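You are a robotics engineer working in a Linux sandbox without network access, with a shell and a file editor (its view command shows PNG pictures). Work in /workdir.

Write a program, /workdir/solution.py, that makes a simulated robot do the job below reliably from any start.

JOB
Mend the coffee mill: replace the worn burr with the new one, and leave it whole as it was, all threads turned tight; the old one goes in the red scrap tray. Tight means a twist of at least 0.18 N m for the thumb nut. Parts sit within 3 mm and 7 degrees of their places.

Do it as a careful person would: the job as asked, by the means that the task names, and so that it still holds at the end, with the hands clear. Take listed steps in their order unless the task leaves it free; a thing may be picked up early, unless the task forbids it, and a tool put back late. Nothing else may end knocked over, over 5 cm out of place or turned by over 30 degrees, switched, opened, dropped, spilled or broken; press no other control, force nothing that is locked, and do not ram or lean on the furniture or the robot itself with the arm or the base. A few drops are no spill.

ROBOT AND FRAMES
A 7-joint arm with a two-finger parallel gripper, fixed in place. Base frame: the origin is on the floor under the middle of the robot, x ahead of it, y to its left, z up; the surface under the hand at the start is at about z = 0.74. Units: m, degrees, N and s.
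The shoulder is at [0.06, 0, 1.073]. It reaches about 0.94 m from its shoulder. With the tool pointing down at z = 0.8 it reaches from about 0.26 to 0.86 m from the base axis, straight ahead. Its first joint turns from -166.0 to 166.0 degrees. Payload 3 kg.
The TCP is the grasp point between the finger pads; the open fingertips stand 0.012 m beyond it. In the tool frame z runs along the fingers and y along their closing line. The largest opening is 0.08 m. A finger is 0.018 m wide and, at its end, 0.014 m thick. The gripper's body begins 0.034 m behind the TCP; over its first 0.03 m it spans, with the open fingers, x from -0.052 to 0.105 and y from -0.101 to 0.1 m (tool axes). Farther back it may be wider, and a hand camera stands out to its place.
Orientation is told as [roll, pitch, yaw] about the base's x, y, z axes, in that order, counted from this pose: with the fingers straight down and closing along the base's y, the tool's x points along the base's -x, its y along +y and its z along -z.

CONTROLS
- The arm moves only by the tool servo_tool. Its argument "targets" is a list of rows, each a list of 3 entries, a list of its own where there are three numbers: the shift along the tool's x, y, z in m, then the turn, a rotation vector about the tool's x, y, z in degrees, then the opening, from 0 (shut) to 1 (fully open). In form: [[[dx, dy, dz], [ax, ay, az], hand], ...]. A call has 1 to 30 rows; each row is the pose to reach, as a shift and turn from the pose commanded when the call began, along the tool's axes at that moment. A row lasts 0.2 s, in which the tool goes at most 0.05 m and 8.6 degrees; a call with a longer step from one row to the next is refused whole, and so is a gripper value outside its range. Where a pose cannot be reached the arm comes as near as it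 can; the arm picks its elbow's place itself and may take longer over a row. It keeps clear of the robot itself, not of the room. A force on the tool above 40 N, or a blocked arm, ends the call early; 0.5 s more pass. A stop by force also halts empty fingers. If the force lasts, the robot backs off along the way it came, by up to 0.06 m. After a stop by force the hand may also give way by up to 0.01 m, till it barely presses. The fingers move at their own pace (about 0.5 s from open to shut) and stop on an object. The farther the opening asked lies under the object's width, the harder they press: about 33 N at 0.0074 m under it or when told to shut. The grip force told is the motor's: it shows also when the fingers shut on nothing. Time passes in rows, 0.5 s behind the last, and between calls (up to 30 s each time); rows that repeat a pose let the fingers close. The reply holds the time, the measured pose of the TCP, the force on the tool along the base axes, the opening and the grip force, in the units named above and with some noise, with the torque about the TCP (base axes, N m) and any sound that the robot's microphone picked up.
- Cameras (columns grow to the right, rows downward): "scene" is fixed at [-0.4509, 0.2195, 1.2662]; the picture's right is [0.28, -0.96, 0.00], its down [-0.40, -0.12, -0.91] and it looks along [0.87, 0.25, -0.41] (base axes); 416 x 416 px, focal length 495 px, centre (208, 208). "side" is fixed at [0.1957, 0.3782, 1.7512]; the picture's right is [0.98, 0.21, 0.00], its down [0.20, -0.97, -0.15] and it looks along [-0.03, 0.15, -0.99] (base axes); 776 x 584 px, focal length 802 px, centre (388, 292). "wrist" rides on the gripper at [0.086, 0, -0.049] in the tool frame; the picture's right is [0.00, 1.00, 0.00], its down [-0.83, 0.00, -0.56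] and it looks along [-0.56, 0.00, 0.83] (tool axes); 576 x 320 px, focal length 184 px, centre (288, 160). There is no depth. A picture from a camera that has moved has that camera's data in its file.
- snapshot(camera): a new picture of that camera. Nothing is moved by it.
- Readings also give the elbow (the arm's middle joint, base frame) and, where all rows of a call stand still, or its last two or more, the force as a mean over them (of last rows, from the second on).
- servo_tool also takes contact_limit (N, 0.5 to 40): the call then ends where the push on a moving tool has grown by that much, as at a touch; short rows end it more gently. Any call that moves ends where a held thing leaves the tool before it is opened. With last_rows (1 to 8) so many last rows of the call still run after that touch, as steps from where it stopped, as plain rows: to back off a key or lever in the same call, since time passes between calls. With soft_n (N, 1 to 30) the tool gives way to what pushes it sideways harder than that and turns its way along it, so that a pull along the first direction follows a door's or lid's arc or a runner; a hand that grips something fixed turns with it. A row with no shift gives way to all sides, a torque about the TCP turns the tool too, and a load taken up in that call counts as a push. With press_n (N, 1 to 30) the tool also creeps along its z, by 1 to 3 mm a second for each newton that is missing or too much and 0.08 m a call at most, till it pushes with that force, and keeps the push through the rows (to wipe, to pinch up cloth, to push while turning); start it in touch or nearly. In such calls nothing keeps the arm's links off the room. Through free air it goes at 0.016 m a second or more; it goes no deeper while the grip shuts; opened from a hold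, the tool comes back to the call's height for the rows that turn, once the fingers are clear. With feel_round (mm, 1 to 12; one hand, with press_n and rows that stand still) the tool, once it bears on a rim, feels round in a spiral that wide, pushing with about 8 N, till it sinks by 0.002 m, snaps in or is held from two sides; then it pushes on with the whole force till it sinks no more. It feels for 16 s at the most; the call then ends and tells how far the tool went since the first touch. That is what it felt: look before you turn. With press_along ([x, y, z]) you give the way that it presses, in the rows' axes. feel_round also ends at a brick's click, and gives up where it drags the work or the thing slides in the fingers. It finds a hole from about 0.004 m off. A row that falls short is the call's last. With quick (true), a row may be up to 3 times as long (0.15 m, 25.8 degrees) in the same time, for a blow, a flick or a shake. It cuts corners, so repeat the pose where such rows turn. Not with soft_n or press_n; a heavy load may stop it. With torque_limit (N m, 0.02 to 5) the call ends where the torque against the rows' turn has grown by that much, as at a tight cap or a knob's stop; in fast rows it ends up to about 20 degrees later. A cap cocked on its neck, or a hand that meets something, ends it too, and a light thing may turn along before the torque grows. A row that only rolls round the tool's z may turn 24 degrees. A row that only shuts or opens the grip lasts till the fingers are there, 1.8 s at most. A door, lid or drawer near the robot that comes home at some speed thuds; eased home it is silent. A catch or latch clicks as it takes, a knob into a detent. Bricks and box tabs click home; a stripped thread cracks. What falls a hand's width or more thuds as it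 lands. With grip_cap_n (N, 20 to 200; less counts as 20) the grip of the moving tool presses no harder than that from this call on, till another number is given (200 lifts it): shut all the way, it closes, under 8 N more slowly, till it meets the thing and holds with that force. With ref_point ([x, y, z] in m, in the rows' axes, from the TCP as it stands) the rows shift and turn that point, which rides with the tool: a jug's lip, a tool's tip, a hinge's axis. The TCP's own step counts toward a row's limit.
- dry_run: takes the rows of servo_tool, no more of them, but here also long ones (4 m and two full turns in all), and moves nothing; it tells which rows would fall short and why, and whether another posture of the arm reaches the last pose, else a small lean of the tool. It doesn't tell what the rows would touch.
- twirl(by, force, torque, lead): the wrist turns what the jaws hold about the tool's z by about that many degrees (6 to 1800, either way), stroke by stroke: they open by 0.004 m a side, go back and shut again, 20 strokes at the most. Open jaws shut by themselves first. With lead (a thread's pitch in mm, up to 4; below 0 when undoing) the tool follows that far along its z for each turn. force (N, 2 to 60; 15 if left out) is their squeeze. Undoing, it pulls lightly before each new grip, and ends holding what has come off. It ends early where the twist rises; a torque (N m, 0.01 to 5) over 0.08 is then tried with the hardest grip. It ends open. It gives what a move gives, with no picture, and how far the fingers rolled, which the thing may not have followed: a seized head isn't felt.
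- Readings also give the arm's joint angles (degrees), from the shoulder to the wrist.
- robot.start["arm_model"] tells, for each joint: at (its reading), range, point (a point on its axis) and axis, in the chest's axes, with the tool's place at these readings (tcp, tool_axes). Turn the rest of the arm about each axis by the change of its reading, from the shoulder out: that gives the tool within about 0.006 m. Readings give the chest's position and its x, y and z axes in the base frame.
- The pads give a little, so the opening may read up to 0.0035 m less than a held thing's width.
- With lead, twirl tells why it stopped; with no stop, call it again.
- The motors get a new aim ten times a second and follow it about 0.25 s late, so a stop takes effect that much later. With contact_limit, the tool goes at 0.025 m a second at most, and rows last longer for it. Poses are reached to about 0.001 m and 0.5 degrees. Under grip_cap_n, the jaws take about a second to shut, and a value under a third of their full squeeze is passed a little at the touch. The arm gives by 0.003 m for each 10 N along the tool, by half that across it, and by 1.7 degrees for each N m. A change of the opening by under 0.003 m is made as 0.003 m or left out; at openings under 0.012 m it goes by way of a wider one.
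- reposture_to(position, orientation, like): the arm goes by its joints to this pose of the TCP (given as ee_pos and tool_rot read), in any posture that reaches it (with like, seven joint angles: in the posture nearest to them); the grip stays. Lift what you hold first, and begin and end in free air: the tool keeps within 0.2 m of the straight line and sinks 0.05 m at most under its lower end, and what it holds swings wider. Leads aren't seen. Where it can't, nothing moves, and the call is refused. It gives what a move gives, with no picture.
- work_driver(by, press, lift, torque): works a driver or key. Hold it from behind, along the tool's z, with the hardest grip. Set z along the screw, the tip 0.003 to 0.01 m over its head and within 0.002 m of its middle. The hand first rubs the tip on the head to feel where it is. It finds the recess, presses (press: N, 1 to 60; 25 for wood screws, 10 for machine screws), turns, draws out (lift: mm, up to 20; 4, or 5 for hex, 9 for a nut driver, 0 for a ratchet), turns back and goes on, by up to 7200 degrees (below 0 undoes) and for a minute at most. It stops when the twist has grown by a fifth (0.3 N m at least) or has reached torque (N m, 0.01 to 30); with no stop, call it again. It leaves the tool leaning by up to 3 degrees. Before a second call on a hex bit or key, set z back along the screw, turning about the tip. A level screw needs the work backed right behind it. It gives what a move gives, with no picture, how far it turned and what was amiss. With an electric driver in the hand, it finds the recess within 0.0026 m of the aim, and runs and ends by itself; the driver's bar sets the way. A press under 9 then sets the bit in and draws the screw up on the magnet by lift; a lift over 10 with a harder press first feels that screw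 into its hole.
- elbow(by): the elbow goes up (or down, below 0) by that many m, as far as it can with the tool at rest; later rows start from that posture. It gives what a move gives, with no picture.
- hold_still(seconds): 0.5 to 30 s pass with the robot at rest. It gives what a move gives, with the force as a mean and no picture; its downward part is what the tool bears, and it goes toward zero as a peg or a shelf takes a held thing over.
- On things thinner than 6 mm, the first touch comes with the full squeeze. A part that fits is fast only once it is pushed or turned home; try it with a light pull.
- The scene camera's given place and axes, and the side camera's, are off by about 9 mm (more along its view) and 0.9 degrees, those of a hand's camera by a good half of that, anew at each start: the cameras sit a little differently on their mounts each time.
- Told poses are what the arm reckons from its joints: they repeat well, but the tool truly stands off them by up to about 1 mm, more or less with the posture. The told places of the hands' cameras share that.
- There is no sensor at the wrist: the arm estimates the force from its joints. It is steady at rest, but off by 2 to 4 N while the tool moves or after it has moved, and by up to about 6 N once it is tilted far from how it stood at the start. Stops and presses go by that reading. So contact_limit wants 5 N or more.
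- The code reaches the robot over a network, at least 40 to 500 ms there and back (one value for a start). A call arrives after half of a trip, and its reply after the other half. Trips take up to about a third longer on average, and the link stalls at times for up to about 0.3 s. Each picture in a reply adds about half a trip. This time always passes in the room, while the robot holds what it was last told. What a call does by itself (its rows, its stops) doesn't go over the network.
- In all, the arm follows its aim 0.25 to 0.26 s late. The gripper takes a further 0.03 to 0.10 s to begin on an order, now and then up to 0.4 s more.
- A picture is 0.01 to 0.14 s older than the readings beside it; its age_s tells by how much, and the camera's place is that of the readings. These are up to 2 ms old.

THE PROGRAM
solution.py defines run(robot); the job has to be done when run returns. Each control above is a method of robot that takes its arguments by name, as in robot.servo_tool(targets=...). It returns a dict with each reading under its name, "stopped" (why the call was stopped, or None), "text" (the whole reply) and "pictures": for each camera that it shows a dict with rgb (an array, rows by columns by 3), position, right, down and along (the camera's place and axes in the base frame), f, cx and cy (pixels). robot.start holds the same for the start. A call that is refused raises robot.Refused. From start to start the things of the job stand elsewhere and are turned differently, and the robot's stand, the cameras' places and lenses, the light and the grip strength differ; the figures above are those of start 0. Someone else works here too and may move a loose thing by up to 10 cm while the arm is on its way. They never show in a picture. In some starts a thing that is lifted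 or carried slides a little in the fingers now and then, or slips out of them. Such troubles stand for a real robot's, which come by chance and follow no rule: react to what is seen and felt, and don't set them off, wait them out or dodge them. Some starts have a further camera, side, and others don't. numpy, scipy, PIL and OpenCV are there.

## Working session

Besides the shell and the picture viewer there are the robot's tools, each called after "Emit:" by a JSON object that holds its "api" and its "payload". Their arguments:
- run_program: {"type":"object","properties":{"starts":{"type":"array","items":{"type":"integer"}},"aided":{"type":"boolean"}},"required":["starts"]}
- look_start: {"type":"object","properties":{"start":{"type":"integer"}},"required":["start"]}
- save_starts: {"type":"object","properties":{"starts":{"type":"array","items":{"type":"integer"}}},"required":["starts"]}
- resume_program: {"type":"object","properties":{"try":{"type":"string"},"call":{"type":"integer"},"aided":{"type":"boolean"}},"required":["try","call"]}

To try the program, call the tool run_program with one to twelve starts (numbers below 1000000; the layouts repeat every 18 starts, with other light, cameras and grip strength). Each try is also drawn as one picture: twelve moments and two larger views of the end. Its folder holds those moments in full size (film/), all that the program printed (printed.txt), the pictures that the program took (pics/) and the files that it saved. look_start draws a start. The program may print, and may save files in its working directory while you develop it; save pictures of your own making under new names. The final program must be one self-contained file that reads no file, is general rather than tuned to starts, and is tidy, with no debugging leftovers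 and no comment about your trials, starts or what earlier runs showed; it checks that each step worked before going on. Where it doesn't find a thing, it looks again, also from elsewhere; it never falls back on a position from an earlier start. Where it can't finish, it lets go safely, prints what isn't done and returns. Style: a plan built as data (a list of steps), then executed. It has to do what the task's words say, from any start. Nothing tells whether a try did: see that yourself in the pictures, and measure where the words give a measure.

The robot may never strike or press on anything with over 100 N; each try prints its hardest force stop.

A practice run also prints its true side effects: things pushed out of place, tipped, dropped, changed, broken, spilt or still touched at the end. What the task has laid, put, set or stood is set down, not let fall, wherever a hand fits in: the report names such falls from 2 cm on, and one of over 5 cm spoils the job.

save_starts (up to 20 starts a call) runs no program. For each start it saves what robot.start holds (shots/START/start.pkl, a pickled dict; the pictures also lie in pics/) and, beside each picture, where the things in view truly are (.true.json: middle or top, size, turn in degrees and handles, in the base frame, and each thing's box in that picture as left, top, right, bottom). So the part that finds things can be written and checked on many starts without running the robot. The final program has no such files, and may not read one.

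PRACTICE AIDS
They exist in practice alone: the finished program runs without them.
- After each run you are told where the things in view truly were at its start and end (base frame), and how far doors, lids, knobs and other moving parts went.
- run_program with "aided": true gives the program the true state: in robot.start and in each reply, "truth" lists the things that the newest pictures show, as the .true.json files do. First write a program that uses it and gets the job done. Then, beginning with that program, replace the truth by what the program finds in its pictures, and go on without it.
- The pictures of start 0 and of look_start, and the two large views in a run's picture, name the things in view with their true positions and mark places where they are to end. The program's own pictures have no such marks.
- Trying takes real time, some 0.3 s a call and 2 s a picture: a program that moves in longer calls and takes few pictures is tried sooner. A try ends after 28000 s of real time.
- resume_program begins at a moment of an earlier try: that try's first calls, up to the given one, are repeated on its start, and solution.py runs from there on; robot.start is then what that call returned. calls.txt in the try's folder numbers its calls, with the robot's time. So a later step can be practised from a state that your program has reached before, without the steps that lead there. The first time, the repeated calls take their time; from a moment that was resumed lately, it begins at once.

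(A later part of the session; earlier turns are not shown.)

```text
  short -0.4 (goal tilt 0)

# scrap worn burr 237.6   plan_grasp stance 0.020 sw0 lean-0 [0.417 0.46  0.865]
  on spindle worn burr -2.0 
  carry stance 0.000 sw0 lean0 [0.493 0.304 0.787]
  hold moved [-0.7  0.3 -1.3] [-0.3  0.1 -0. ]
  spot scrap tray [(0.67, 0), (0.31, 0), (0.18, 0)] (0.4936 0.3029 0.7396 t0 y37) 
  short -0.5 (goal tilt 0)

# put_on new burr 266.8   plan_grasp stance 0.012 sw0 lean-20 [0.368 0.341 0.785]
  spot new burr [(0.68, 0), (0.24, 0), (0.23, 0)] (0.3688 0.3417 0.7396 t0 y0) 
  carry stance 0.017 sw0 lean-20 [0.417 0.46  0.867]
  short -0.1 (goal tilt 0)
  on spindle new burr 0.1 

# put_on crank 298.1   plan_grasp stance 0.009 sw0 lean-10 [0.353 0.628 0.755]
  spot crank [(0.81, 0), (0.35, 0), (0.34, 0)] (0.3527 0.6280 0.7396 t0 y75) 
  short 0.0 (goal tilt 0)
  on spindle crank 0.3 -1.8

# put_on thumb nut 346.9   plan_grasp stance 0.000 sw0 lean-0 [0.249 0.524 0.754]
  spot thumb nut [(0.83, 0), (0.16, 0), (0.1, 0)] (0.2476 0.5240 0.7396 t0 y0) 
  carry stance 0.000 sw0 lean-0 [0.417 0.46  0.904]
  hold moved [ 0.2 -0.1  0.3] [ 0.1  0.  -0. ]
  short 0.3 (goal tilt 0)
  on spindle thumb nut 6.6 

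# run_down 372.7 7.4 6.8 6.0 5.3 4.6 4.1 3.4 2.6 2.1 1.3 0.5 -0.2 -0.2 
# tighten 504.4 -0.2 7411147741147
# check_mill 526.3   on spindle thumb nut -0.9 
  on spindle crank -1.0 -1.6

# check_scrap worn burr 528.3   spot scrap tray [(0.89, 0), (0.26, 0), (0.16, 0)] (0.4952 0.3030 0.7396 t0 y35) 
  spot worn burr [(0.83, 0), (0.37, 0), (0.08, 0)] (0.4925 0.3027 0.7436 t0 y0) 
The mill has its new burr, and the worn one is in the scrap tray.

# withdraw 534.0 real 1200 s, cpu 105 s

start 45: the program ran to its end; ended at 664 s after 315 calls; force stops 0; side effects: none; picture: runs/015_start45/film.png
truly, at the start (base frame, m): new burr middle [0.398, 0.64, 0.762], turned 71.0 degrees; mill crank middle [0.486, 0.504, 0.882], turned 15.0 degrees; thumb nut middle [0.452, 0.495, 0.89], turned -45.0 degrees; worn burr middle [0.452, 0.495, 0.844], turned -45.0 degrees; scrap top [0.593, 0.383, 0.744], turned 34.0 degrees
truly, at the end (base frame, m): new burr middle [0.453, 0.495, 0.844], turned -116.0 degrees; mill crank middle [0.486, 0.503, 0.882], turned 14.0 degrees; thumb nut middle [0.452, 0.495, 0.89], turned -50.0 degrees; worn burr middle [0.594, 0.382, 0.766], turned 1.0 degrees; scrap top [0.593, 0.383, 0.744], turned 34.0 degrees; red scrap tray middle [0.593, 0.383, 0.75], turned 34.0 degrees; fermenting jar leaflet middle [0.641, 0.712, 0.873], turned 135.0 degrees
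 0.56  0.755]
  short -0.7 (goal tilt 0)

# park crank 213.2   plan_grasp stance 0.011 sw0 lean-0 [0.453 0.496 0.882]
  on spindle crank -0.8 0.2
  carry stance 0.008 sw0 lean-0 [0.469 0.32  0.755]
  hold moved [-0.  -0.1 -0.7] [0.  1.7 0.3]
  short -0.9 (goal tilt 0)

# scrap worn burr 247.8   plan_grasp stance 0.020 sw0 lean-0 [0.453 0.496 0.865]
  on spindle worn burr 0.2 
  carry stance 0.000 sw0 lean0 [0.594 0.382 0.787]
  spot scrap tray [(0.64, 0), (0.18, 0), (0.17, 0)] (0.5935 0.3856 0.7402 t0 y34) 
  short 0.3 (goal tilt 0)

# put_on new burr 280.2   plan_grasp stance 0.004 sw0 lean-0 [0.399 0.641 0.783]
  spot new burr [(0.49, 0), (0.25, 0), (0.17, 0)] (0.3989 0.6400 0.7402 t0 y0) 
  carry stance 0.020 sw0 lean-0 [0.453 0.496 0.866]
The new burr slipped out of the fingers.
  SLIP new burr at 0.155 from mill, z 0.193 clock 302.9 TRUE c[0.375, 0.62, 0.762] t0 y81.0
  lying new burr [(0.62, 0), (0.25, 0), (0.25, 98)] (0.3751 0.6211 0.7402 t0 y0)
  examine new burr [(0.58, 0), (0.22, 98), (0.21, 98)] ('(0.3756 0.6209 0.7402 t0 y0)', array([0.3756, 0.6209, 0.7627])) TRUE c[0.375, 0.62, 0.762] t0 y81.0
  plan_grasp stance 0.004 sw0 lean-0 [0.376 0.621 0.783]
  spot new burr [(0.54, 0), (0.16, 0), (0.16, 0)] (0.3754 0.6211 0.7402 t0 y0) 
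  carry stance 0.020 sw0 lean-0 [0.453 0.496 0.865]
  short 0.0 (goal tilt 0)
  on spindle new burr -0.6 

# put_on crank 405.8   plan_grasp stance 0.009 sw0 lean-0 [0.469 0.32  0.755]
  spot crank [(0.64, 0), (0.33, 0), (0.23, 0)] (0.4706 0.3189 0.7402 t0 y135) 
  hold moved [-0.3  0.1 -0.6] [-0.   0.5 -0.3]
  short 25.7 (goal tilt 0)
  felt z0.1411  it sank and bears again, or is held from 
  on spindle crank -0.7 -0.4

# put_on thumb nut 451.2   plan_grasp stance 0.000 sw0 lean-0 [0.285 0.56  0.755]
  spot thumb nut [(0.63, 0), (0.15, 0), (0.07, 0)] (0.2848 0.5593 0.7402 t0 y-0) 
  carry stance 0.000 sw0 lean-0 [0.453 0.496 0.904]
  short 3.1 (goal tilt 0)
  felt z0.1649  it sank and bears again, or is held from 
  on spindle thumb nut 6.6 

# run_down 487.2 7.4 6.8 6.3 5.5 5.0 4.2 3.6 2.8 2.2 1.4 0.8 0.2 0.1 
# tighten 628.9 0.0 4200246620246
# check_mill 651.6   on spindle thumb nut -0.9 
  on spindle crank -1.3 -1.0

# check_scrap worn burr 654.6   spot scrap tray [(0.89, 0), (0.27, 0), (0.25, 0)] (0.5952 0.3834 0.7402 t0 y33) 
  spot worn burr [(0.84, 0), (0.32, 0), (0.07, 0)] (0.5939 0.3817 0.7442 t0 y-0) 
The mill has its new burr, and the worn one is in the scrap tray.

# withdraw 659.5 real 1525 s, cpu 160 s

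start 46: the program ran to its end; ended at 691 s after 352 calls; force stops 0; side effects: none; picture: runs/015_start46/film.png
truly, at the start (base frame, m): new burr middle [0.611, 0.309, 0.762], turned -77.0 degrees; mill crank middle [0.612, 0.4, 0.882], turned -120.0 degrees; thumb nut middle [0.63, 0.43, 0.89], turned -180.0 degrees; worn burr middle [0.63, 0.43, 0.844], turned 180.0 degrees; scrap top [0.48, 0.515, 0.744], turned 91.0 degrees; fermenting jar leaflet middle [0.65, 0.144, 0.873], turned 0.0 degrees
truly, at the end (base frame, m): new burr middle [0.63, 0.43, 0.844], turned -48.0 degrees; mill crank middle [0.612, 0.401, 0.882], turned -122.0 degrees; thumb nut middle [0.63, 0.43, 0.89], turned 11.0 degrees; worn burr middle [0.479, 0.517, 0.766], turned -73.0 degrees; scrap top [0.48, 0.515, 0.744], turned 91.0 degrees; red scrap tray middle [0.48, 0.515, 0.75], turned 91.0 degrees
goal tilt 0)

# park crank 196.9   plan_grasp stance 0.011 sw0 lean-0 [0.63  0.43  0.882]
  on spindle crank -0.8 -0.0
  carry stance 0.050 sw-60 lean-0 [0.518 0.291 0.755]
  hold moved [-0.7  0.3 -0.4] [-0.2 -1.9  0.2]
  short -0.7 (goal tilt 0)

# scrap worn burr 241.6   plan_grasp stance 0.020 sw0 lean-0 [0.63  0.43  0.865]
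  on spindle worn burr -0.5 
  carry stance 0.000 sw0 lean0 [0.48  0.517 0.787]
  spot scrap tray [(0.67, 0), (0.25, 0), (0.23, 0)] (0.4779 0.5159 0.7401 t0 y91) 
  short -0.3 (goal tilt 0)

# put_on new burr 274.2   plan_grasp stance 0.025 sw-30 lean-0 [0.61  0.31  0.783]
  spot new burr [(0.1, 0), (0.08, 0), (0.0, 0)] NO TRUE c[0.611, 0.309, 0.762] t0 y-77.0
  reach_for False 
  lying new burr [(0.69, 0), (0.49, 98), (0.27, 0)] (0.6107 0.3096 0.7401 t0 y0)
  examine new burr [(0.58, 0), (0.36, 0), (0.3, 98)] ('(0.6107 0.3096 0.7401 t0 y0)', array([0.6107, 0.3096, 0.7626])) TRUE c[0.611, 0.309, 0.762] t0 y-77.0
  plan_grasp stance 0.025 sw-30 lean-0 [0.611 0.31  0.783]
  spot new burr [(0.08, 0), (0.06, 0), (0.0, 0)] NO TRUE c[0.611, 0.309, 0.762] t0 y-77.0
  carry stance 0.020 sw0 lean-0 [0.63  0.43  0.865]
  hold moved [-0.3 -0.2 -0.3] [ 0.1 -0.2 -0. ]
  short 0.1 (goal tilt 0)
  on spindle new burr -0.8 

# put_on crank 407.9   plan_grasp stance 0.019 sw-60 lean-0 [0.518 0.29  0.755]
  spot crank [(0.89, 0), (0.24, 0), (0.24, 0)] (0.5185 0.2920 0.7401 t0 y90) 
  hold moved [-0.5  0.1 -0.4] [-0.2 -0.1 -0.3]
  short 0.3 (goal tilt 0)
  on spindle crank -0.5 -0.2

# put_on thumb nut 451.8   plan_grasp stance 0.000 sw0 lean-0 [0.458 0.374 0.755]
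  spot thumb nut [(0.89, 0), (0.21, 0), (0.2, 0)] (0.4596 0.3744 0.7401 t0 y0) 
  carry stance 0.000 sw0 lean-0 [0.63  0.43  0.905]
  short 0.6 (goal tilt 0)
  felt z0.1651  it sank and bears again, or is held from 
  on spindle thumb nut 6.8 

# run_down 479.6 7.6 7.0 6.3 5.8 4.8 4.4 3.3 2.7 2.2 1.1 1.0 
# tighten 591.2 1.0 88888888888888888888888888888888888888880.2 448884148
# check_mill 656.9   on spindle thumb nut None 
  examine thumb nut [(0.68, 0), (0.36, 90), (0.24, 90)] ('(0.6303 0.4302 0.8826 t0 y0)', array([0.6303, 0.4302, 0.8901])) TRUE c[0.63, 0.43, 0.89] t0 y11.0
  on spindle crank -0.7 -2.5

# check_scrap worn burr 673.6   spot scrap tray [(0.81, 0), (0.3, 0), (0.29, 0)] (0.4835 0.5163 0.7401 t0 y91) 
  spot worn burr [(0.76, 0), (0.09, 0)] (0.4793 0.5172 0.7441 t0 y-0) 
The mill has its new burr, and the worn one is in the scrap tray.

# withdraw 687.4 real 1610 s, cpu 188 s

start 47: the program ran to its end; ended at 528 s after 316 calls; force stops 0; side effects: none; picture: runs/015_start47/film.png
truly, at the start (base frame, m): new burr middle [0.602, 0.192, 0.762], turned -90.0 degrees; mill crank middle [0.645, 0.292, 0.882], turned -75.0 degrees; thumb nut middle [0.636, 0.325, 0.89], turned -135.0 degrees; worn burr middle [0.636, 0.325, 0.844], turned -135.0 degrees; scrap top [0.491, 0.331, 0.744], turned -48.0 degrees; red scrap tray middle [0.491, 0.331, 0.75], turned -48.0 degrees
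truly, at the end (base frame, m): new burr middle [0.636, 0.325, 0.844], turned -17.0 degrees; mill crank middle [0.644, 0.292, 0.882], turned -77.0 degrees; thumb nut middle [0.636, 0.325, 0.89], turned 120.0 degrees; worn burr middle [0.479, 0.352, 0.766], turned 176.0 degrees; scrap top [0.491, 0.331, 0.744], turned -48.0 degrees; red scrap tray middle [0.491, 0.331, 0.75], turned -48.0 degrees

# survey 0.0   spot mill [(0.61, 0), (0.25, 0), (0.22, 0)] (0.6355 0.3255 0.7400 t0 y45) 
  spot leaflet stand [(0.61, 0), (0.5, 0), (0.42, 0)] (0.8490 0.1372 0.7397 t0 y-45) 
  spot scrap tray [(0.77, 0), (0.43, 0), (0.41, 0)] (0.4925 0.3346 0.7397 t0 y131) 
  spot new burr [(0.5, 0), (0.3, 0), (0.24, 0)] (0.5998 0.1932 0.7397 t0 y0) 

# take thumb nut 38.2 -0.6 0.1 0.7 1.4 2.1 3.0 3.5 4.2 4.8 5.7 6.3 
# park thumb nut 171.7   carry stance 0.018 sw0 lean-0 [0.48  0.21  0.754]
  short -0.8 (goal tilt 0)

# park crank 192.0   plan_grasp stance 0.011 sw0 lean-0 [0.636 0.326 0.881]
  on spindle crank 2.7 -0.2
  carry stance 0.020 sw0 lean-0 [0.588 0.486 0.754]
  hold moved [-0.3 -0.4  0.8] [ 0.2 -3.1 -0.5]
  short 1.1 (goal tilt 0)

# scrap worn burr 221.7   plan_grasp stance 0.020 sw0 lean-0 [0.636 0.326 0.865]
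  on spindle worn burr 1.0 
  carry stance 0.003 sw0 lean0 [0.479 0.351 0.787]
  hold moved [0.4 0.3 1. ] [-0.2 -0.2  0. ]
  spot scrap tray [(0.74, 0), (0.2, 0), (0.19, 0)] (0.4910 0.3292 0.7397 t0 y132) 
  short -0.1 (goal tilt 0)

# put_on new burr 252.8   plan_grasp stance 0.012 sw0 lean-10 [0.6   0.193 0.784]
  spot new burr [(0.68, 0), (0.31, 0), (0.27, 0)] (0.6017 0.1937 0.7397 t0 y0) 
  carry stance 0.019 sw0 lean-10 [0.636 0.326 0.866]
  hold moved [-0.3 -0.3 -0.3] [ 0.2 -0.2 -0. ]
  short 0.3 (goal tilt 0)
  on spindle new burr 1.5 

# put_on crank 282.7   plan_grasp stance 0.009 sw0 lean10 [0.588 0.486 0.755]
  spot crank [(0.76, 0), (0.3, 0), (0.25, 0)] (0.5881 0.4859 0.7397 t0 y-30) 
  hold moved [-0.5  0.3 -0.5] [-0.1 -0.8  0.3]
  short 0.3 (goal tilt 0)
  on spindle crank 0.0 0.2

# put_on thumb nut 318.6   plan_grasp stance 0.000 sw0 lean-0 [0.48  0.21  0.754]
  spot thumb nut [(0.84, 0), (0.18, 0), (0.01, 0)] (0.4808 0.2103 0.7397 t0 y0) 
  carry stance 0.000 sw0 lean-0 [0.636 0.326 0.904]
  short 0.3 (goal tilt 0)
  on spindle thumb nut 6.4 

# run_down 342.7 8.1 7.7 6.6 6.1 5.2 4.6 4.0 3.1 2.5 1.4 1.3 
# tighten 452.8 1.1 22222222222222222222222222222222222222490.4 2249972247
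# check_mill 516.7   on spindle thumb nut -0.1 
  on spindle crank -0.3 -2.2

# check_scrap worn burr 519.0   spot scrap tray [(0.85, 0), (0.35, 0), (0.34, 0)] (0.4891 0.3310 0.7397 t0 y131) 
  spot worn burr [(0.72, 0), (0.09, 0), (0.07, 0)] (0.4779 0.3526 0.7437 t0 y-0) 
The mill has its new burr, and the worn one is in the scrap tray.

# withdraw 523.5 real 1164 s, cpu 92 s

start 48: the program ran to its end; ended at 587 s after 297 calls; force stops 0; side effects: none; picture: runs/015_start48/film.png
truly, at the start (base frame, m): new burr middle [0.758, -0.088, 0.762], turned -154.0 degrees; mill crank middle [0.7, 0.012, 0.882], turned -30.0 degrees; thumb nut middle [0.67, 0.03, 0.89], turned -90.0 degrees; worn burr middle [0.67, 0.03, 0.844], turned -90.0 degrees; scrap top [0.656, -0.134, 0.744], turned -2.0 degrees; red scrap tray middle [0.656, -0.134, 0.75], turned -2.0 degrees
truly, at the end (base frame, m): new burr middle [0.67, 0.03, 0.844], turned 176.0 degrees; mill crank middle [0.699, 0.012, 0.882], turned -32.0 degrees; thumb nut middle [0.67, 0.03, 0.89], turned 175.0 degrees; worn burr middle [0.657, -0.133, 0.766], turned -32.0 degrees; scrap top [0.656, -0.134, 0.744], turned -2.0 degrees; red scrap tray middle [0.656, -0.134, 0.75], turned -2.0 degrees; fermenting jar leaflet middle [0.956, 0.05, 0.873], turned 90.0 degrees

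# survey 0.0   spot mill [(0.68, 0), (0.38, 0), (0.36, 0)] (0.6679 0.0261 0.7400 t0 y0) 
  spot leaflet stand [(0.87, 0), (0.56, 0), (0.52, 0)] (0.9555 0.0501 0.7399 t0 y1) 
  spot scrap tray [(0.6, 0), (0.44, 0), (0.22, 0)] (0.6570 -0.1324 0.7399 t0 y-2) 
  spot new burr [(0.53, 0), (0.25, 0), (0.22, 0)] (0.7593 -0.0872 0.7399 t0 y0) 

# take thumb nut 42.5 -0.4 0.2 1.0 1.7 2.4 3.2 3.8 4.5 5.3 6.0 6.4 
# park thumb nut 187.3   carry stance 0.000 sw0 lean-0 [0.631 0.206 0.755]
  short -0.2 (goal tilt 0)

# park crank 206.0   plan_grasp stance 0.011 sw0 lean-0 [0.671 0.03  0.881]
  on spindle crank -0.4 0.1
  carry stance 0.000 sw0 lean0 [0.751 0.19  0.754]
  hold moved [ 0.5 -0.1 -1. ] [ 0.1  3.9 -0. ]
  short -0.2 (goal tilt 0)

# scrap worn burr 240.7   plan_grasp stance 0.020 sw0 lean-0 [0.671 0.03  0.865]
  on spindle worn burr 0.7 
  carry stance 0.000 sw0 lean-0 [ 0.657 -0.133  0.787]
  hold moved [ 0.8 -0.1  1.4] [-0. -0.  0.]
  spot scrap tray [(0.44, 0), (0.24, 0), (0.22, 0)] (0.6580 -0.1324 0.7399 t0 y-2) 
  short -0.6 (goal tilt 0)

# put_on new burr 270.7   plan_grasp stance 0.007 sw0 lean-10 [ 0.759 -0.087  0.784]
  spot new burr [(0.73, 0), (0.17, 0), (0.16, 0)] (0.7586 -0.0875 0.7399 t0 y0) 
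  carry stance 0.019 sw0 lean-10 [0.671 0.03  0.866]
  hold moved [-0.1 -0.4 -0.1] [ 0.3 -0.  -0. ]
  short 0.1 (goal tilt 0)
  on spindle new burr 0.5 

# put_on crank 299.0   plan_grasp stance 0.009 sw0 lean-0 [0.751 0.19  0.754]
  spot crank [(0.82, 0), (0.42, 0), (0.39, 0)] (0.7504 0.1890 0.7399 t0 y30) 
  hold moved [-0.2  0.3 -0.6] [-0.1  0.6 -0.7]
  short 25.5 (goal tilt 0)
  felt z0.1411  it sank and bears again, or is held from 
  on spindle crank -0.2 -0.3

# put_on thumb nut 363.9   plan_grasp stance 0.000 sw0 lean-0 [0.631 0.206 0.754]
  spot thumb nut [(0.83, 0), (0.02, 0), (0.0, 0)] (0.6316 0.2050 0.7399 t0 y0) 
  carry stance 0.000 sw0 lean0 [0.671 0.03  0.904]
  short 0.5 (goal tilt 0)
  felt z0.1651 
  on spindle thumb nut 5.9 

# run_down 407.6 8.0 7.1 6.8 6.0 5.0 4.4 3.6 2.9 2.2 1.4 0.9 0.3 0.3 
# tighten 543.1 0.3 64468985456664246665225
# check_mill 576.5   on spindle thumb nut -0.3 
  on spindle crank -1.1 -1.3

# check_scrap worn burr 578.0   spot scrap tray [(0.56, 0), (0.24, 0), (0.09, 0)] (0.6467 -0.1347 0.7399 t0 y-2) 
  spot worn burr [(0.87, 0), (0.42, 0), (0.09, 0)] (0.6574 -0.1330 0.7439 t0 y-0) 
The mill has its new burr, and the worn one is in the scrap tray.

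# withdraw 583.0 real 1360 s, cpu 132 s

start 49: the program ran to its end; ended at 296 s after 127 calls; force stops 3, the hardest at 49 N; side effects: none; picture: runs/015_start49/film.png
truly, at the start (base frame, m): new burr middle [0.25, 0.574, 0.762], turned 71.0 degrees; mill crank middle [0.451, 0.61, 0.882], turned 15.0 degrees; thumb nut middle [0.417, 0.601, 0.89], turned -45.0 degrees; worn burr middle [0.417, 0.601, 0.844], turned -45.0 degrees; scrap top [0.551, 0.527, 0.744], turned 50.0 degrees; red scrap tray middle [0.551, 0.527, 0.75], turned 50.0 degrees
truly, at the end (base frame, m): new burr middle [0.25, 0.574, 0.762], turned 71.0 degrees; mill crank middle [0.422, 0.445, 0.755], turned 135.0 degrees; thumb nut middle [0.23, 0.702, 0.747], turned 15.0 degrees; worn burr middle [0.417, 0.601, 0.844], turned -45.0 degrees; scrap top [0.551, 0.527, 0.744], turned 50.0 degrees; red scrap tray middle [0.551, 0.527, 0.75], turned 50.0 degrees; fermenting jar leaflet middle [0.605, 0.818, 0.873], turned 135.0 degrees

# survey 0.0   spot mill [(0.59, 0), (0.31, 0), (0.31, 0)] (0.4164 0.6039 0.7400 t0 y49) 
  spot leaflet stand [(0.87, 0), (0.47, 0), (0.44, 0)] (0.6041 0.8144 0.7394 t0 y45) 
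  spot scrap tray [(0.66, 0), (0.36, 0), (0.22, 0)] (0.5510 0.5256 0.7394 t0 y51) 
  spot new burr [(0.68, 0), (0.25, 0), (0.21, 0)] (0.2485 0.5728 0.7394 t0 y0) 

# take thumb nut 45.8 -0.4 0.4 0.9 1.5 2.1 3.1 3.5 4.3 5.2 5.9 6.4 
# park thumb nut 200.4   carry stance 0.003 sw0 lean-0 [0.23  0.701 0.754]
  hold moved [0.4 0.  0.7] [-0. -0.  0.]
  short -0.8 (goal tilt 0)

# park crank 218.8   plan_grasp stance 0.011 sw0 lean-0 [0.418 0.601 0.881]
  on spindle crank -1.2 0.4
  carry stance 0.007 sw0 lean0 [0.446 0.421 0.754]
  hold moved [ 0.3  0.  -1.2] [-0.   3.8 -0.1]
  short 0.0 (goal tilt 0)

# scrap worn burr 258.2   plan_grasp stance 0.020 sw0 lean-0 [0.418 0.601 0.864]
  on spindle worn burr -0.5 
Stopped, as the worn burr sticks fast. Not done: stand the worn burr in the scrap tray; put the new burr on; put the crank on; put the thumb nut on; run the thumb nut down; tighten the thumb nut; check the mill; check the scrap tray.

# withdraw 276.0   carry stance 0.023 sw0 lean-0 [0.334 0.465 0.782]
real 659 s, cpu 72 s

start 50: the program ran to its end; ended at 545 s after 297 calls; force stops 0; side effects: none; picture: runs/015_start50/film.png
truly, at the start (base frame, m): new burr middle [0.3, 0.525, 0.762], turned -76.0 degrees; mill crank middle [0.486, 0.575, 0.882], turned 15.0 degrees; thumb nut middle [0.453, 0.566, 0.89], turned -45.0 degrees; worn burr middle [0.453, 0.566, 0.844], turned -45.0 degrees; scrap top [0.583, 0.465, 0.744], turned -32.0 degrees
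truly, at the end (base frame, m): new burr middle [0.453, 0.566, 0.844], turned 43.0 degrees; mill crank middle [0.486, 0.574, 0.882], turned 13.0 degrees; thumb nut middle [0.453, 0.566, 0.89], turned -110.0 degrees; worn burr middle [0.586, 0.465, 0.766], turned -47.0 degrees; scrap top [0.583, 0.465, 0.744], turned -32.0 degrees; red scrap tray middle [0.583, 0.465, 0.75], turned -32.0 degrees; fermenting jar leaflet middle [0.641, 0.782, 0.873], turned 135.0 degrees

# survey 0.0   spot mill [(0.63, 0), (0.31, 0), (0.3, 0)] (0.4563 0.5675 0.7400 t0 y45) 
  spot leaflet stand [(0.89, 0), (0.48, 0), (0.37, 0)] (0.6397 0.7805 0.7399 t0 y45) 
  spot scrap tray [(0.78, 0), (0.45, 0), (0.37, 0)] (0.5853 0.4646 0.7399 t0 y148) 
  spot new burr [(0.71, 0), (0.21, 0), (0.2, 0)] (0.2992 0.5239 0.7399 t0 y0) 

# take thumb nut 40.1 -0.3 0.6 1.0 1.8 2.4 3.3 3.9 4.7 5.4 6.0 6.6 
# park thumb nut 178.5   carry stance 0.000 sw0 lean-0 [0.309 0.681 0.755]
  hold moved [ 0.6 -0.1  1. ] [0.  0.1 0. ]
  short -1.0 (goal tilt 0)

# park crank 200.2   plan_grasp stance 0.011 sw0 lean-0 [0.453 0.566 0.881]
  on spindle crank -0.1 0.4
  carry stance 0.008 sw0 lean-0 [0.473 0.386 0.754]
  short -0.6 (goal tilt 0)

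# scrap worn burr 234.9   plan_grasp stance 0.020 sw0 lean-0 [0.453 0.566 0.865]
  on spindle worn burr -0.8 
  carry stance 0.000 sw0 lean-0 [0.585 0.464 0.787]
  spot scrap tray [(0.89, 0), (0.31, 0), (0.25, 0)] (0.5850 0.4664 0.7399 t0 y148) 
  short -0.8 (goal tilt 0)

# put_on new burr 264.8   plan_grasp stance 0.000 sw0 lean-0 [0.299 0.524 0.783]
  spot new burr [(0.6, 0), (0.22, 0), (0.19, 0)] (0.3004 0.5251 0.7399 t0 y0) 
  carry stance 0.020 sw0 lean-0 [0.453 0.566 0.865]
  hold moved [ 0.4 -0.2  0.6] [ 0.2  0.1 -0. ]
  short -0.6 (goal tilt 0)
  on spindle new burr 0.3 

# put_on crank 299.2   plan_grasp stance 0.009 sw0 lean-0 [0.473 0.386 0.754]
  spot crank [(0.88, 0), (0.42, 0), (0.31, 0)] (0.4742 0.3855 0.7399 t0 y135) 
  hold moved [-0.1  0.2 -0.5] [-0.1  0.7 -0.5]
  short 0.5 (goal tilt 0)
  on spindle crank -0.3 0.2

# put_on thumb nut 334.5   plan_grasp stance 0.000 sw0 lean-0 [0.309 0.682 0.754]
  spot thumb nut [(0.88, 0), (0.24, 0), (0.0, 0)] (0.3079 0.6822 0.7399 t0 y0) 
  carry stance 0.000 sw0 lean0 [0.453 0.566 0.904]
  short 0.6 (goal tilt 0)
  felt z0.1648  it sank and bears again, or is held from 
  on spindle thumb nut 6.5 

# run_down 372.8 7.6 6.9 6.3 5.6 4.9 4.1 3.4 2.7 2.4 1.2 0.5 0.0 0.1 
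# tighten 507.3 0.1 7522246752236752136
# check_mill 534.2   on spindle thumb nut -0.8 
  on spindle crank -0.7 -0.9

# check_scrap worn burr 535.3   spot scrap tray [(0.91, 0), (0.26, 0), (0.25, 0)] (0.5850 0.4669 0.7399 t0 y148) 
  spot worn burr [(0.84, 0), (0.38, 0), (0.1, 0)] (0.5859 0.4648 0.7439 t0 y0) 
The mill has its new burr, and the worn one is in the scrap tray.

# withdraw 540.3 real 1210 s, cpu 93 s

start 51: the program ran to its end; ended at 655 s after 367 calls; force stops 0; side effects: none; picture: runs/015_start51/film.png
truly, at the start (base frame, m): new burr middle [0.595, 0.618, 0.762], turned -123.0 degrees; mill crank middle [0.451, 0.61, 0.882], turned 15.0 degrees; thumb nut middle [0.417, 0.601, 0.89], turned -45.0 degrees; worn burr middle [0.417, 0.601, 0.844], turned -45.0 degrees; scrap top [0.45, 0.433, 0.744], turned 58.0 degrees
truly, at the end (base frame, m): new burr middle [0.417, 0.601, 0.844], turned -32.0 degrees; mill crank middle [0.451, 0.608, 0.882], turned 11.0 degrees; thumb nut middle [0.417, 0.601, 0.89], turned -82.0 degrees; worn burr middle [0.452, 0.432, 0.766], turned 14.0 degrees; scrap top [0.45, 0.433, 0.744], turned 58.0 degrees; red scrap tray middle [0.45, 0.433, 0.75], turned 58.0 degrees
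), (0.44, 0), (0.41, 0)] (0.6049 0.8153 0.7398 t0 y46) 
  spot scrap tray [(0.82, 0), (0.55, 0), (0.51, 0)] (0.4519 0.4315 0.7398 t0 y59) 
  spot new burr [(0.6, 0), (0.35, 0), (0.22, 0)] (0.5961 0.6182 0.7398 t0 y-0) 

# take thumb nut 42.8 -0.4 0.3 1.0 1.6 2.3 3.0 3.7 4.5 5.0 6.2 6.5 
# park thumb nut 189.5   carry stance 0.000 sw0 lean-0 [0.25  0.664 0.755]
  hold moved [ 0.6 -0.   1.1] [0.  0.1 0. ]
  short -1.3 (goal tilt 0)

# park crank 209.5   plan_grasp stance 0.011 sw0 lean-0 [0.418 0.6   0.881]
  on spindle crank -0.7 0.3
  carry stance 0.014 sw0 lean0 [0.582 0.508 0.755]
  hold moved [ 0.3  0.  -1.2] [-0.   3.5 -0.1]
  short -0.4 (goal tilt 0)

# scrap worn burr 245.8   plan_grasp stance 0.020 sw0 lean-0 [0.418 0.6   0.865]
  on spindle worn burr 0.4 
  carry stance 0.000 sw0 lean-0 [0.452 0.431 0.787]
  hold moved [ 0.5 -0.   0.3] [-0.   0.4  0. ]
  spot scrap tray [(0.76, 0), (0.27, 0), (0.22, 0)] (0.4525 0.4334 0.7398 t0 y59) 
  short 0.1 (goal tilt 0)

# put_on new burr 279.6   plan_grasp stance 0.011 sw30 lean-10 [0.596 0.618 0.784]
  spot new burr [(0.62, 0), (0.23, 0), (0.23, 0)] (0.5953 0.6174 0.7398 t0 y-0) 
  carry stance 0.019 sw0 lean-10 [0.418 0.601 0.867]
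  short 2.7 (goal tilt 0)
  felt z0.1294  it sank and bears again, or is held from 
  on spindle new burr 0.9 

# put_on crank 322.7   plan_grasp stance 0.009 sw0 lean-10 [0.582 0.508 0.756]
  spot crank [(0.63, 0), (0.27, 0), (0.25, 0)] (0.5830 0.5070 0.7398 t0 y120) 
  hold moved [-0.1 -0.2 -0.4] [0.1 0.6 0.4]
  short 1.1 (goal tilt 0)
  felt z0.1433  it sank and bears again, or is held from 
  on spindle crank -0.0 0.1

# put_on thumb nut 371.1   plan_grasp stance 0.000 sw0 lean-0 [0.25  0.664 0.754]
  spot thumb nut [(0.88, 0), (0.16, 0), (0.15, 0)] (0.2513 0.6627 0.7398 t0 y0) 
  carry stance 0.000 sw0 lean-0 [0.418 0.6   0.904]
  hold moved [ 0.5 -0.1  0.8] [0.  0.2 0. ]
  short 0.0 (goal tilt 0)
  on spindle thumb nut 6.1 

# run_down 397.6 7.6 6.8 6.4 5.6 4.8 3.9 3.4 2.6 1.8 1.5 
# tighten 510.0 1.4 44444444444444444444444444444444444444440.7 6666666666666666666666666666666666642000-0.2 88420226862024
# check_mill 641.5   on spindle thumb nut -0.8 
  on spindle crank -0.1 -3.1

# check_scrap worn burr 644.3   spot scrap tray [(0.89, 0), (0.3, 0), (0.23, 0)] (0.4522 0.4339 0.7398 t0 y58) 
  spot worn burr [(0.81, 0), (0.36, 0), (0.1, 0)] (0.4520 0.4302 0.7438 t0 y0) 
The mill has its new burr, and the worn one is in the scrap tray.

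# withdraw 649.8 real 1510 s, cpu 100 s

start 52: the program ran to its end; ended at 558 s after 292 calls; force stops 0; side effects: none; picture: runs/015_start52/film.png
truly, at the start (base frame, m): new burr middle [0.383, 0.554, 0.762], turned -108.0 degrees; mill crank middle [0.486, 0.645, 0.882], turned 15.0 degrees; thumb nut middle [0.453, 0.636, 0.89], turned -45.0 degrees; worn burr middle [0.453, 0.636, 0.844], turned -45.0 degrees; scrap top [0.566, 0.592, 0.748], turned 40.0 degrees
truly, at the end (base frame, m): new burr middle [0.453, 0.636, 0.844], turned -20.0 degrees; mill crank middle [0.486, 0.645, 0.882], turned 15.0 degrees; thumb nut middle [0.453, 0.636, 0.89], turned 15.0 degrees; worn burr middle [0.577, 0.583, 0.769], turned 10.0 degrees; scrap top [0.566, 0.592, 0.748], turned 39.0 degrees; red scrap tray middle [0.566, 0.591, 0.754], turned 39.0 degrees; fermenting jar leaflet middle [0.641, 0.853, 0.873], turned 135.0 degrees

# survey 0.0   spot mill [(0.65, 0), (0.32, 0), (0.25, 0)] (0.4563 0.6376 0.7400 t0 y45) 
  spot leaflet stand [(0.82, 0), (0.47, 0), (0.39, 0)] (0.6416 0.8493 0.7402 t0 y45) 
  spot scrap tray [(0.45, 0), (0.21, 0), (0.16, 0)] (0.5710 0.5931 0.7402 t0 y40) 
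  spot new burr [(0.51, 0), (0.22, 0), (0.18, 0)] (0.3832 0.5535 0.7402 t0 y0) 

# take thumb nut 41.0 -0.5 0.4 1.0 1.8 2.6 3.1 3.7 4.3 5.2 6.1 6.5 
# park thumb nut 181.9   carry stance 0.000 sw0 lean0 [0.282 0.688 0.755]
  hold moved [0.7 0.1 1.3] [-0.  -0.2 -0. ]
  short -1.3 (goal tilt 0)

# park crank 197.3   plan_grasp stance 0.011 sw0 lean-0 [0.454 0.636 0.882]
  on spindle crank -0.3 0.5
  carry stance 0.005 sw0 lean-0 [0.486 0.46  0.755]
  hold moved [ 0.5 -0.1  0.2] [0.  1.6 0.1]
  short -1.3 (goal tilt 0)

# scrap worn burr 234.2   plan_grasp stance 0.020 sw0 lean-0 [0.454 0.636 0.865]
  on spindle worn burr -0.2 
  carry stance 0.014 sw0 lean-0 [0.578 0.585 0.787]
  spot scrap tray [(0.47, 0), (0.29, 0), (0.19, 0)] (0.5636 0.5923 0.7402 t0 y39) 
  short 3.6 (goal tilt 0)

# put_on new burr 266.7   plan_grasp stance 0.017 sw0 lean-20 [0.383 0.554 0.786]
  spot new burr [(0.51, 0), (0.18, 0), (0.16, 0)] (0.3837 0.5542 0.7402 t0 y0) 
  carry stance 0.017 sw0 lean-20 [0.454 0.636 0.868]
  short 36.2 (goal tilt 0)
  felt z0.1275  it sank and bears again, or is held from 
  on spindle new burr 0.4 

# put_on crank 310.1   plan_grasp stance 0.009 sw0 lean-10 [0.486 0.46  0.756]
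  spot crank [(0.62, 0), (0.38, 0), (0.3, 0)] (0.4877 0.4595 0.7402 t0 y135) 
  hold moved [-0.1  0.1 -0.4] [-0.   0.5 -0.3]
  short 26.1 (goal tilt 0)
  felt z0.1426  it sank and bears again, or is held from 
  on spindle crank 2.4 0.8

# put_on thumb nut 380.4   plan_grasp stance 0.000 sw0 lean-0 [0.282 0.688 0.755]
  spot thumb nut [(0.81, 0), (0.16, 0), (0.1, 0)] (0.2840 0.6889 0.7402 t0 y0) 
  carry stance 0.000 sw0 lean-0 [0.454 0.636 0.905]
  hold moved [ 0.4 -0.   0.7] [-0.   0.1 -0. ]
  short -0.3 (goal tilt 0)
  on spindle thumb nut 7.5 

# run_down 404.6 7.7 7.1 6.3 5.6 4.8 4.0 3.5 2.6 2.1 1.4 0.6 0.2 0.1 
# tighten 527.2 0.1 8441148841148
# check_mill 547.1   on spindle thumb nut -1.1 
  on spindle crank -1.0 -0.3

# check_scrap worn burr 549.8   spot scrap tray [(0.45, 0), (0.2, 0), (0.16, 0)] (0.5695 0.5911 0.7402 t0 y40) 
  spot worn burr [(0.74, 0), (0.44, 0), (0.12, 0)] (0.5798 0.5822 0.7442 t0 y-0) 
The mill has its new burr, and the worn one is in the scrap tray.

# withdraw 554.1 real 1367 s, cpu 140 s
```

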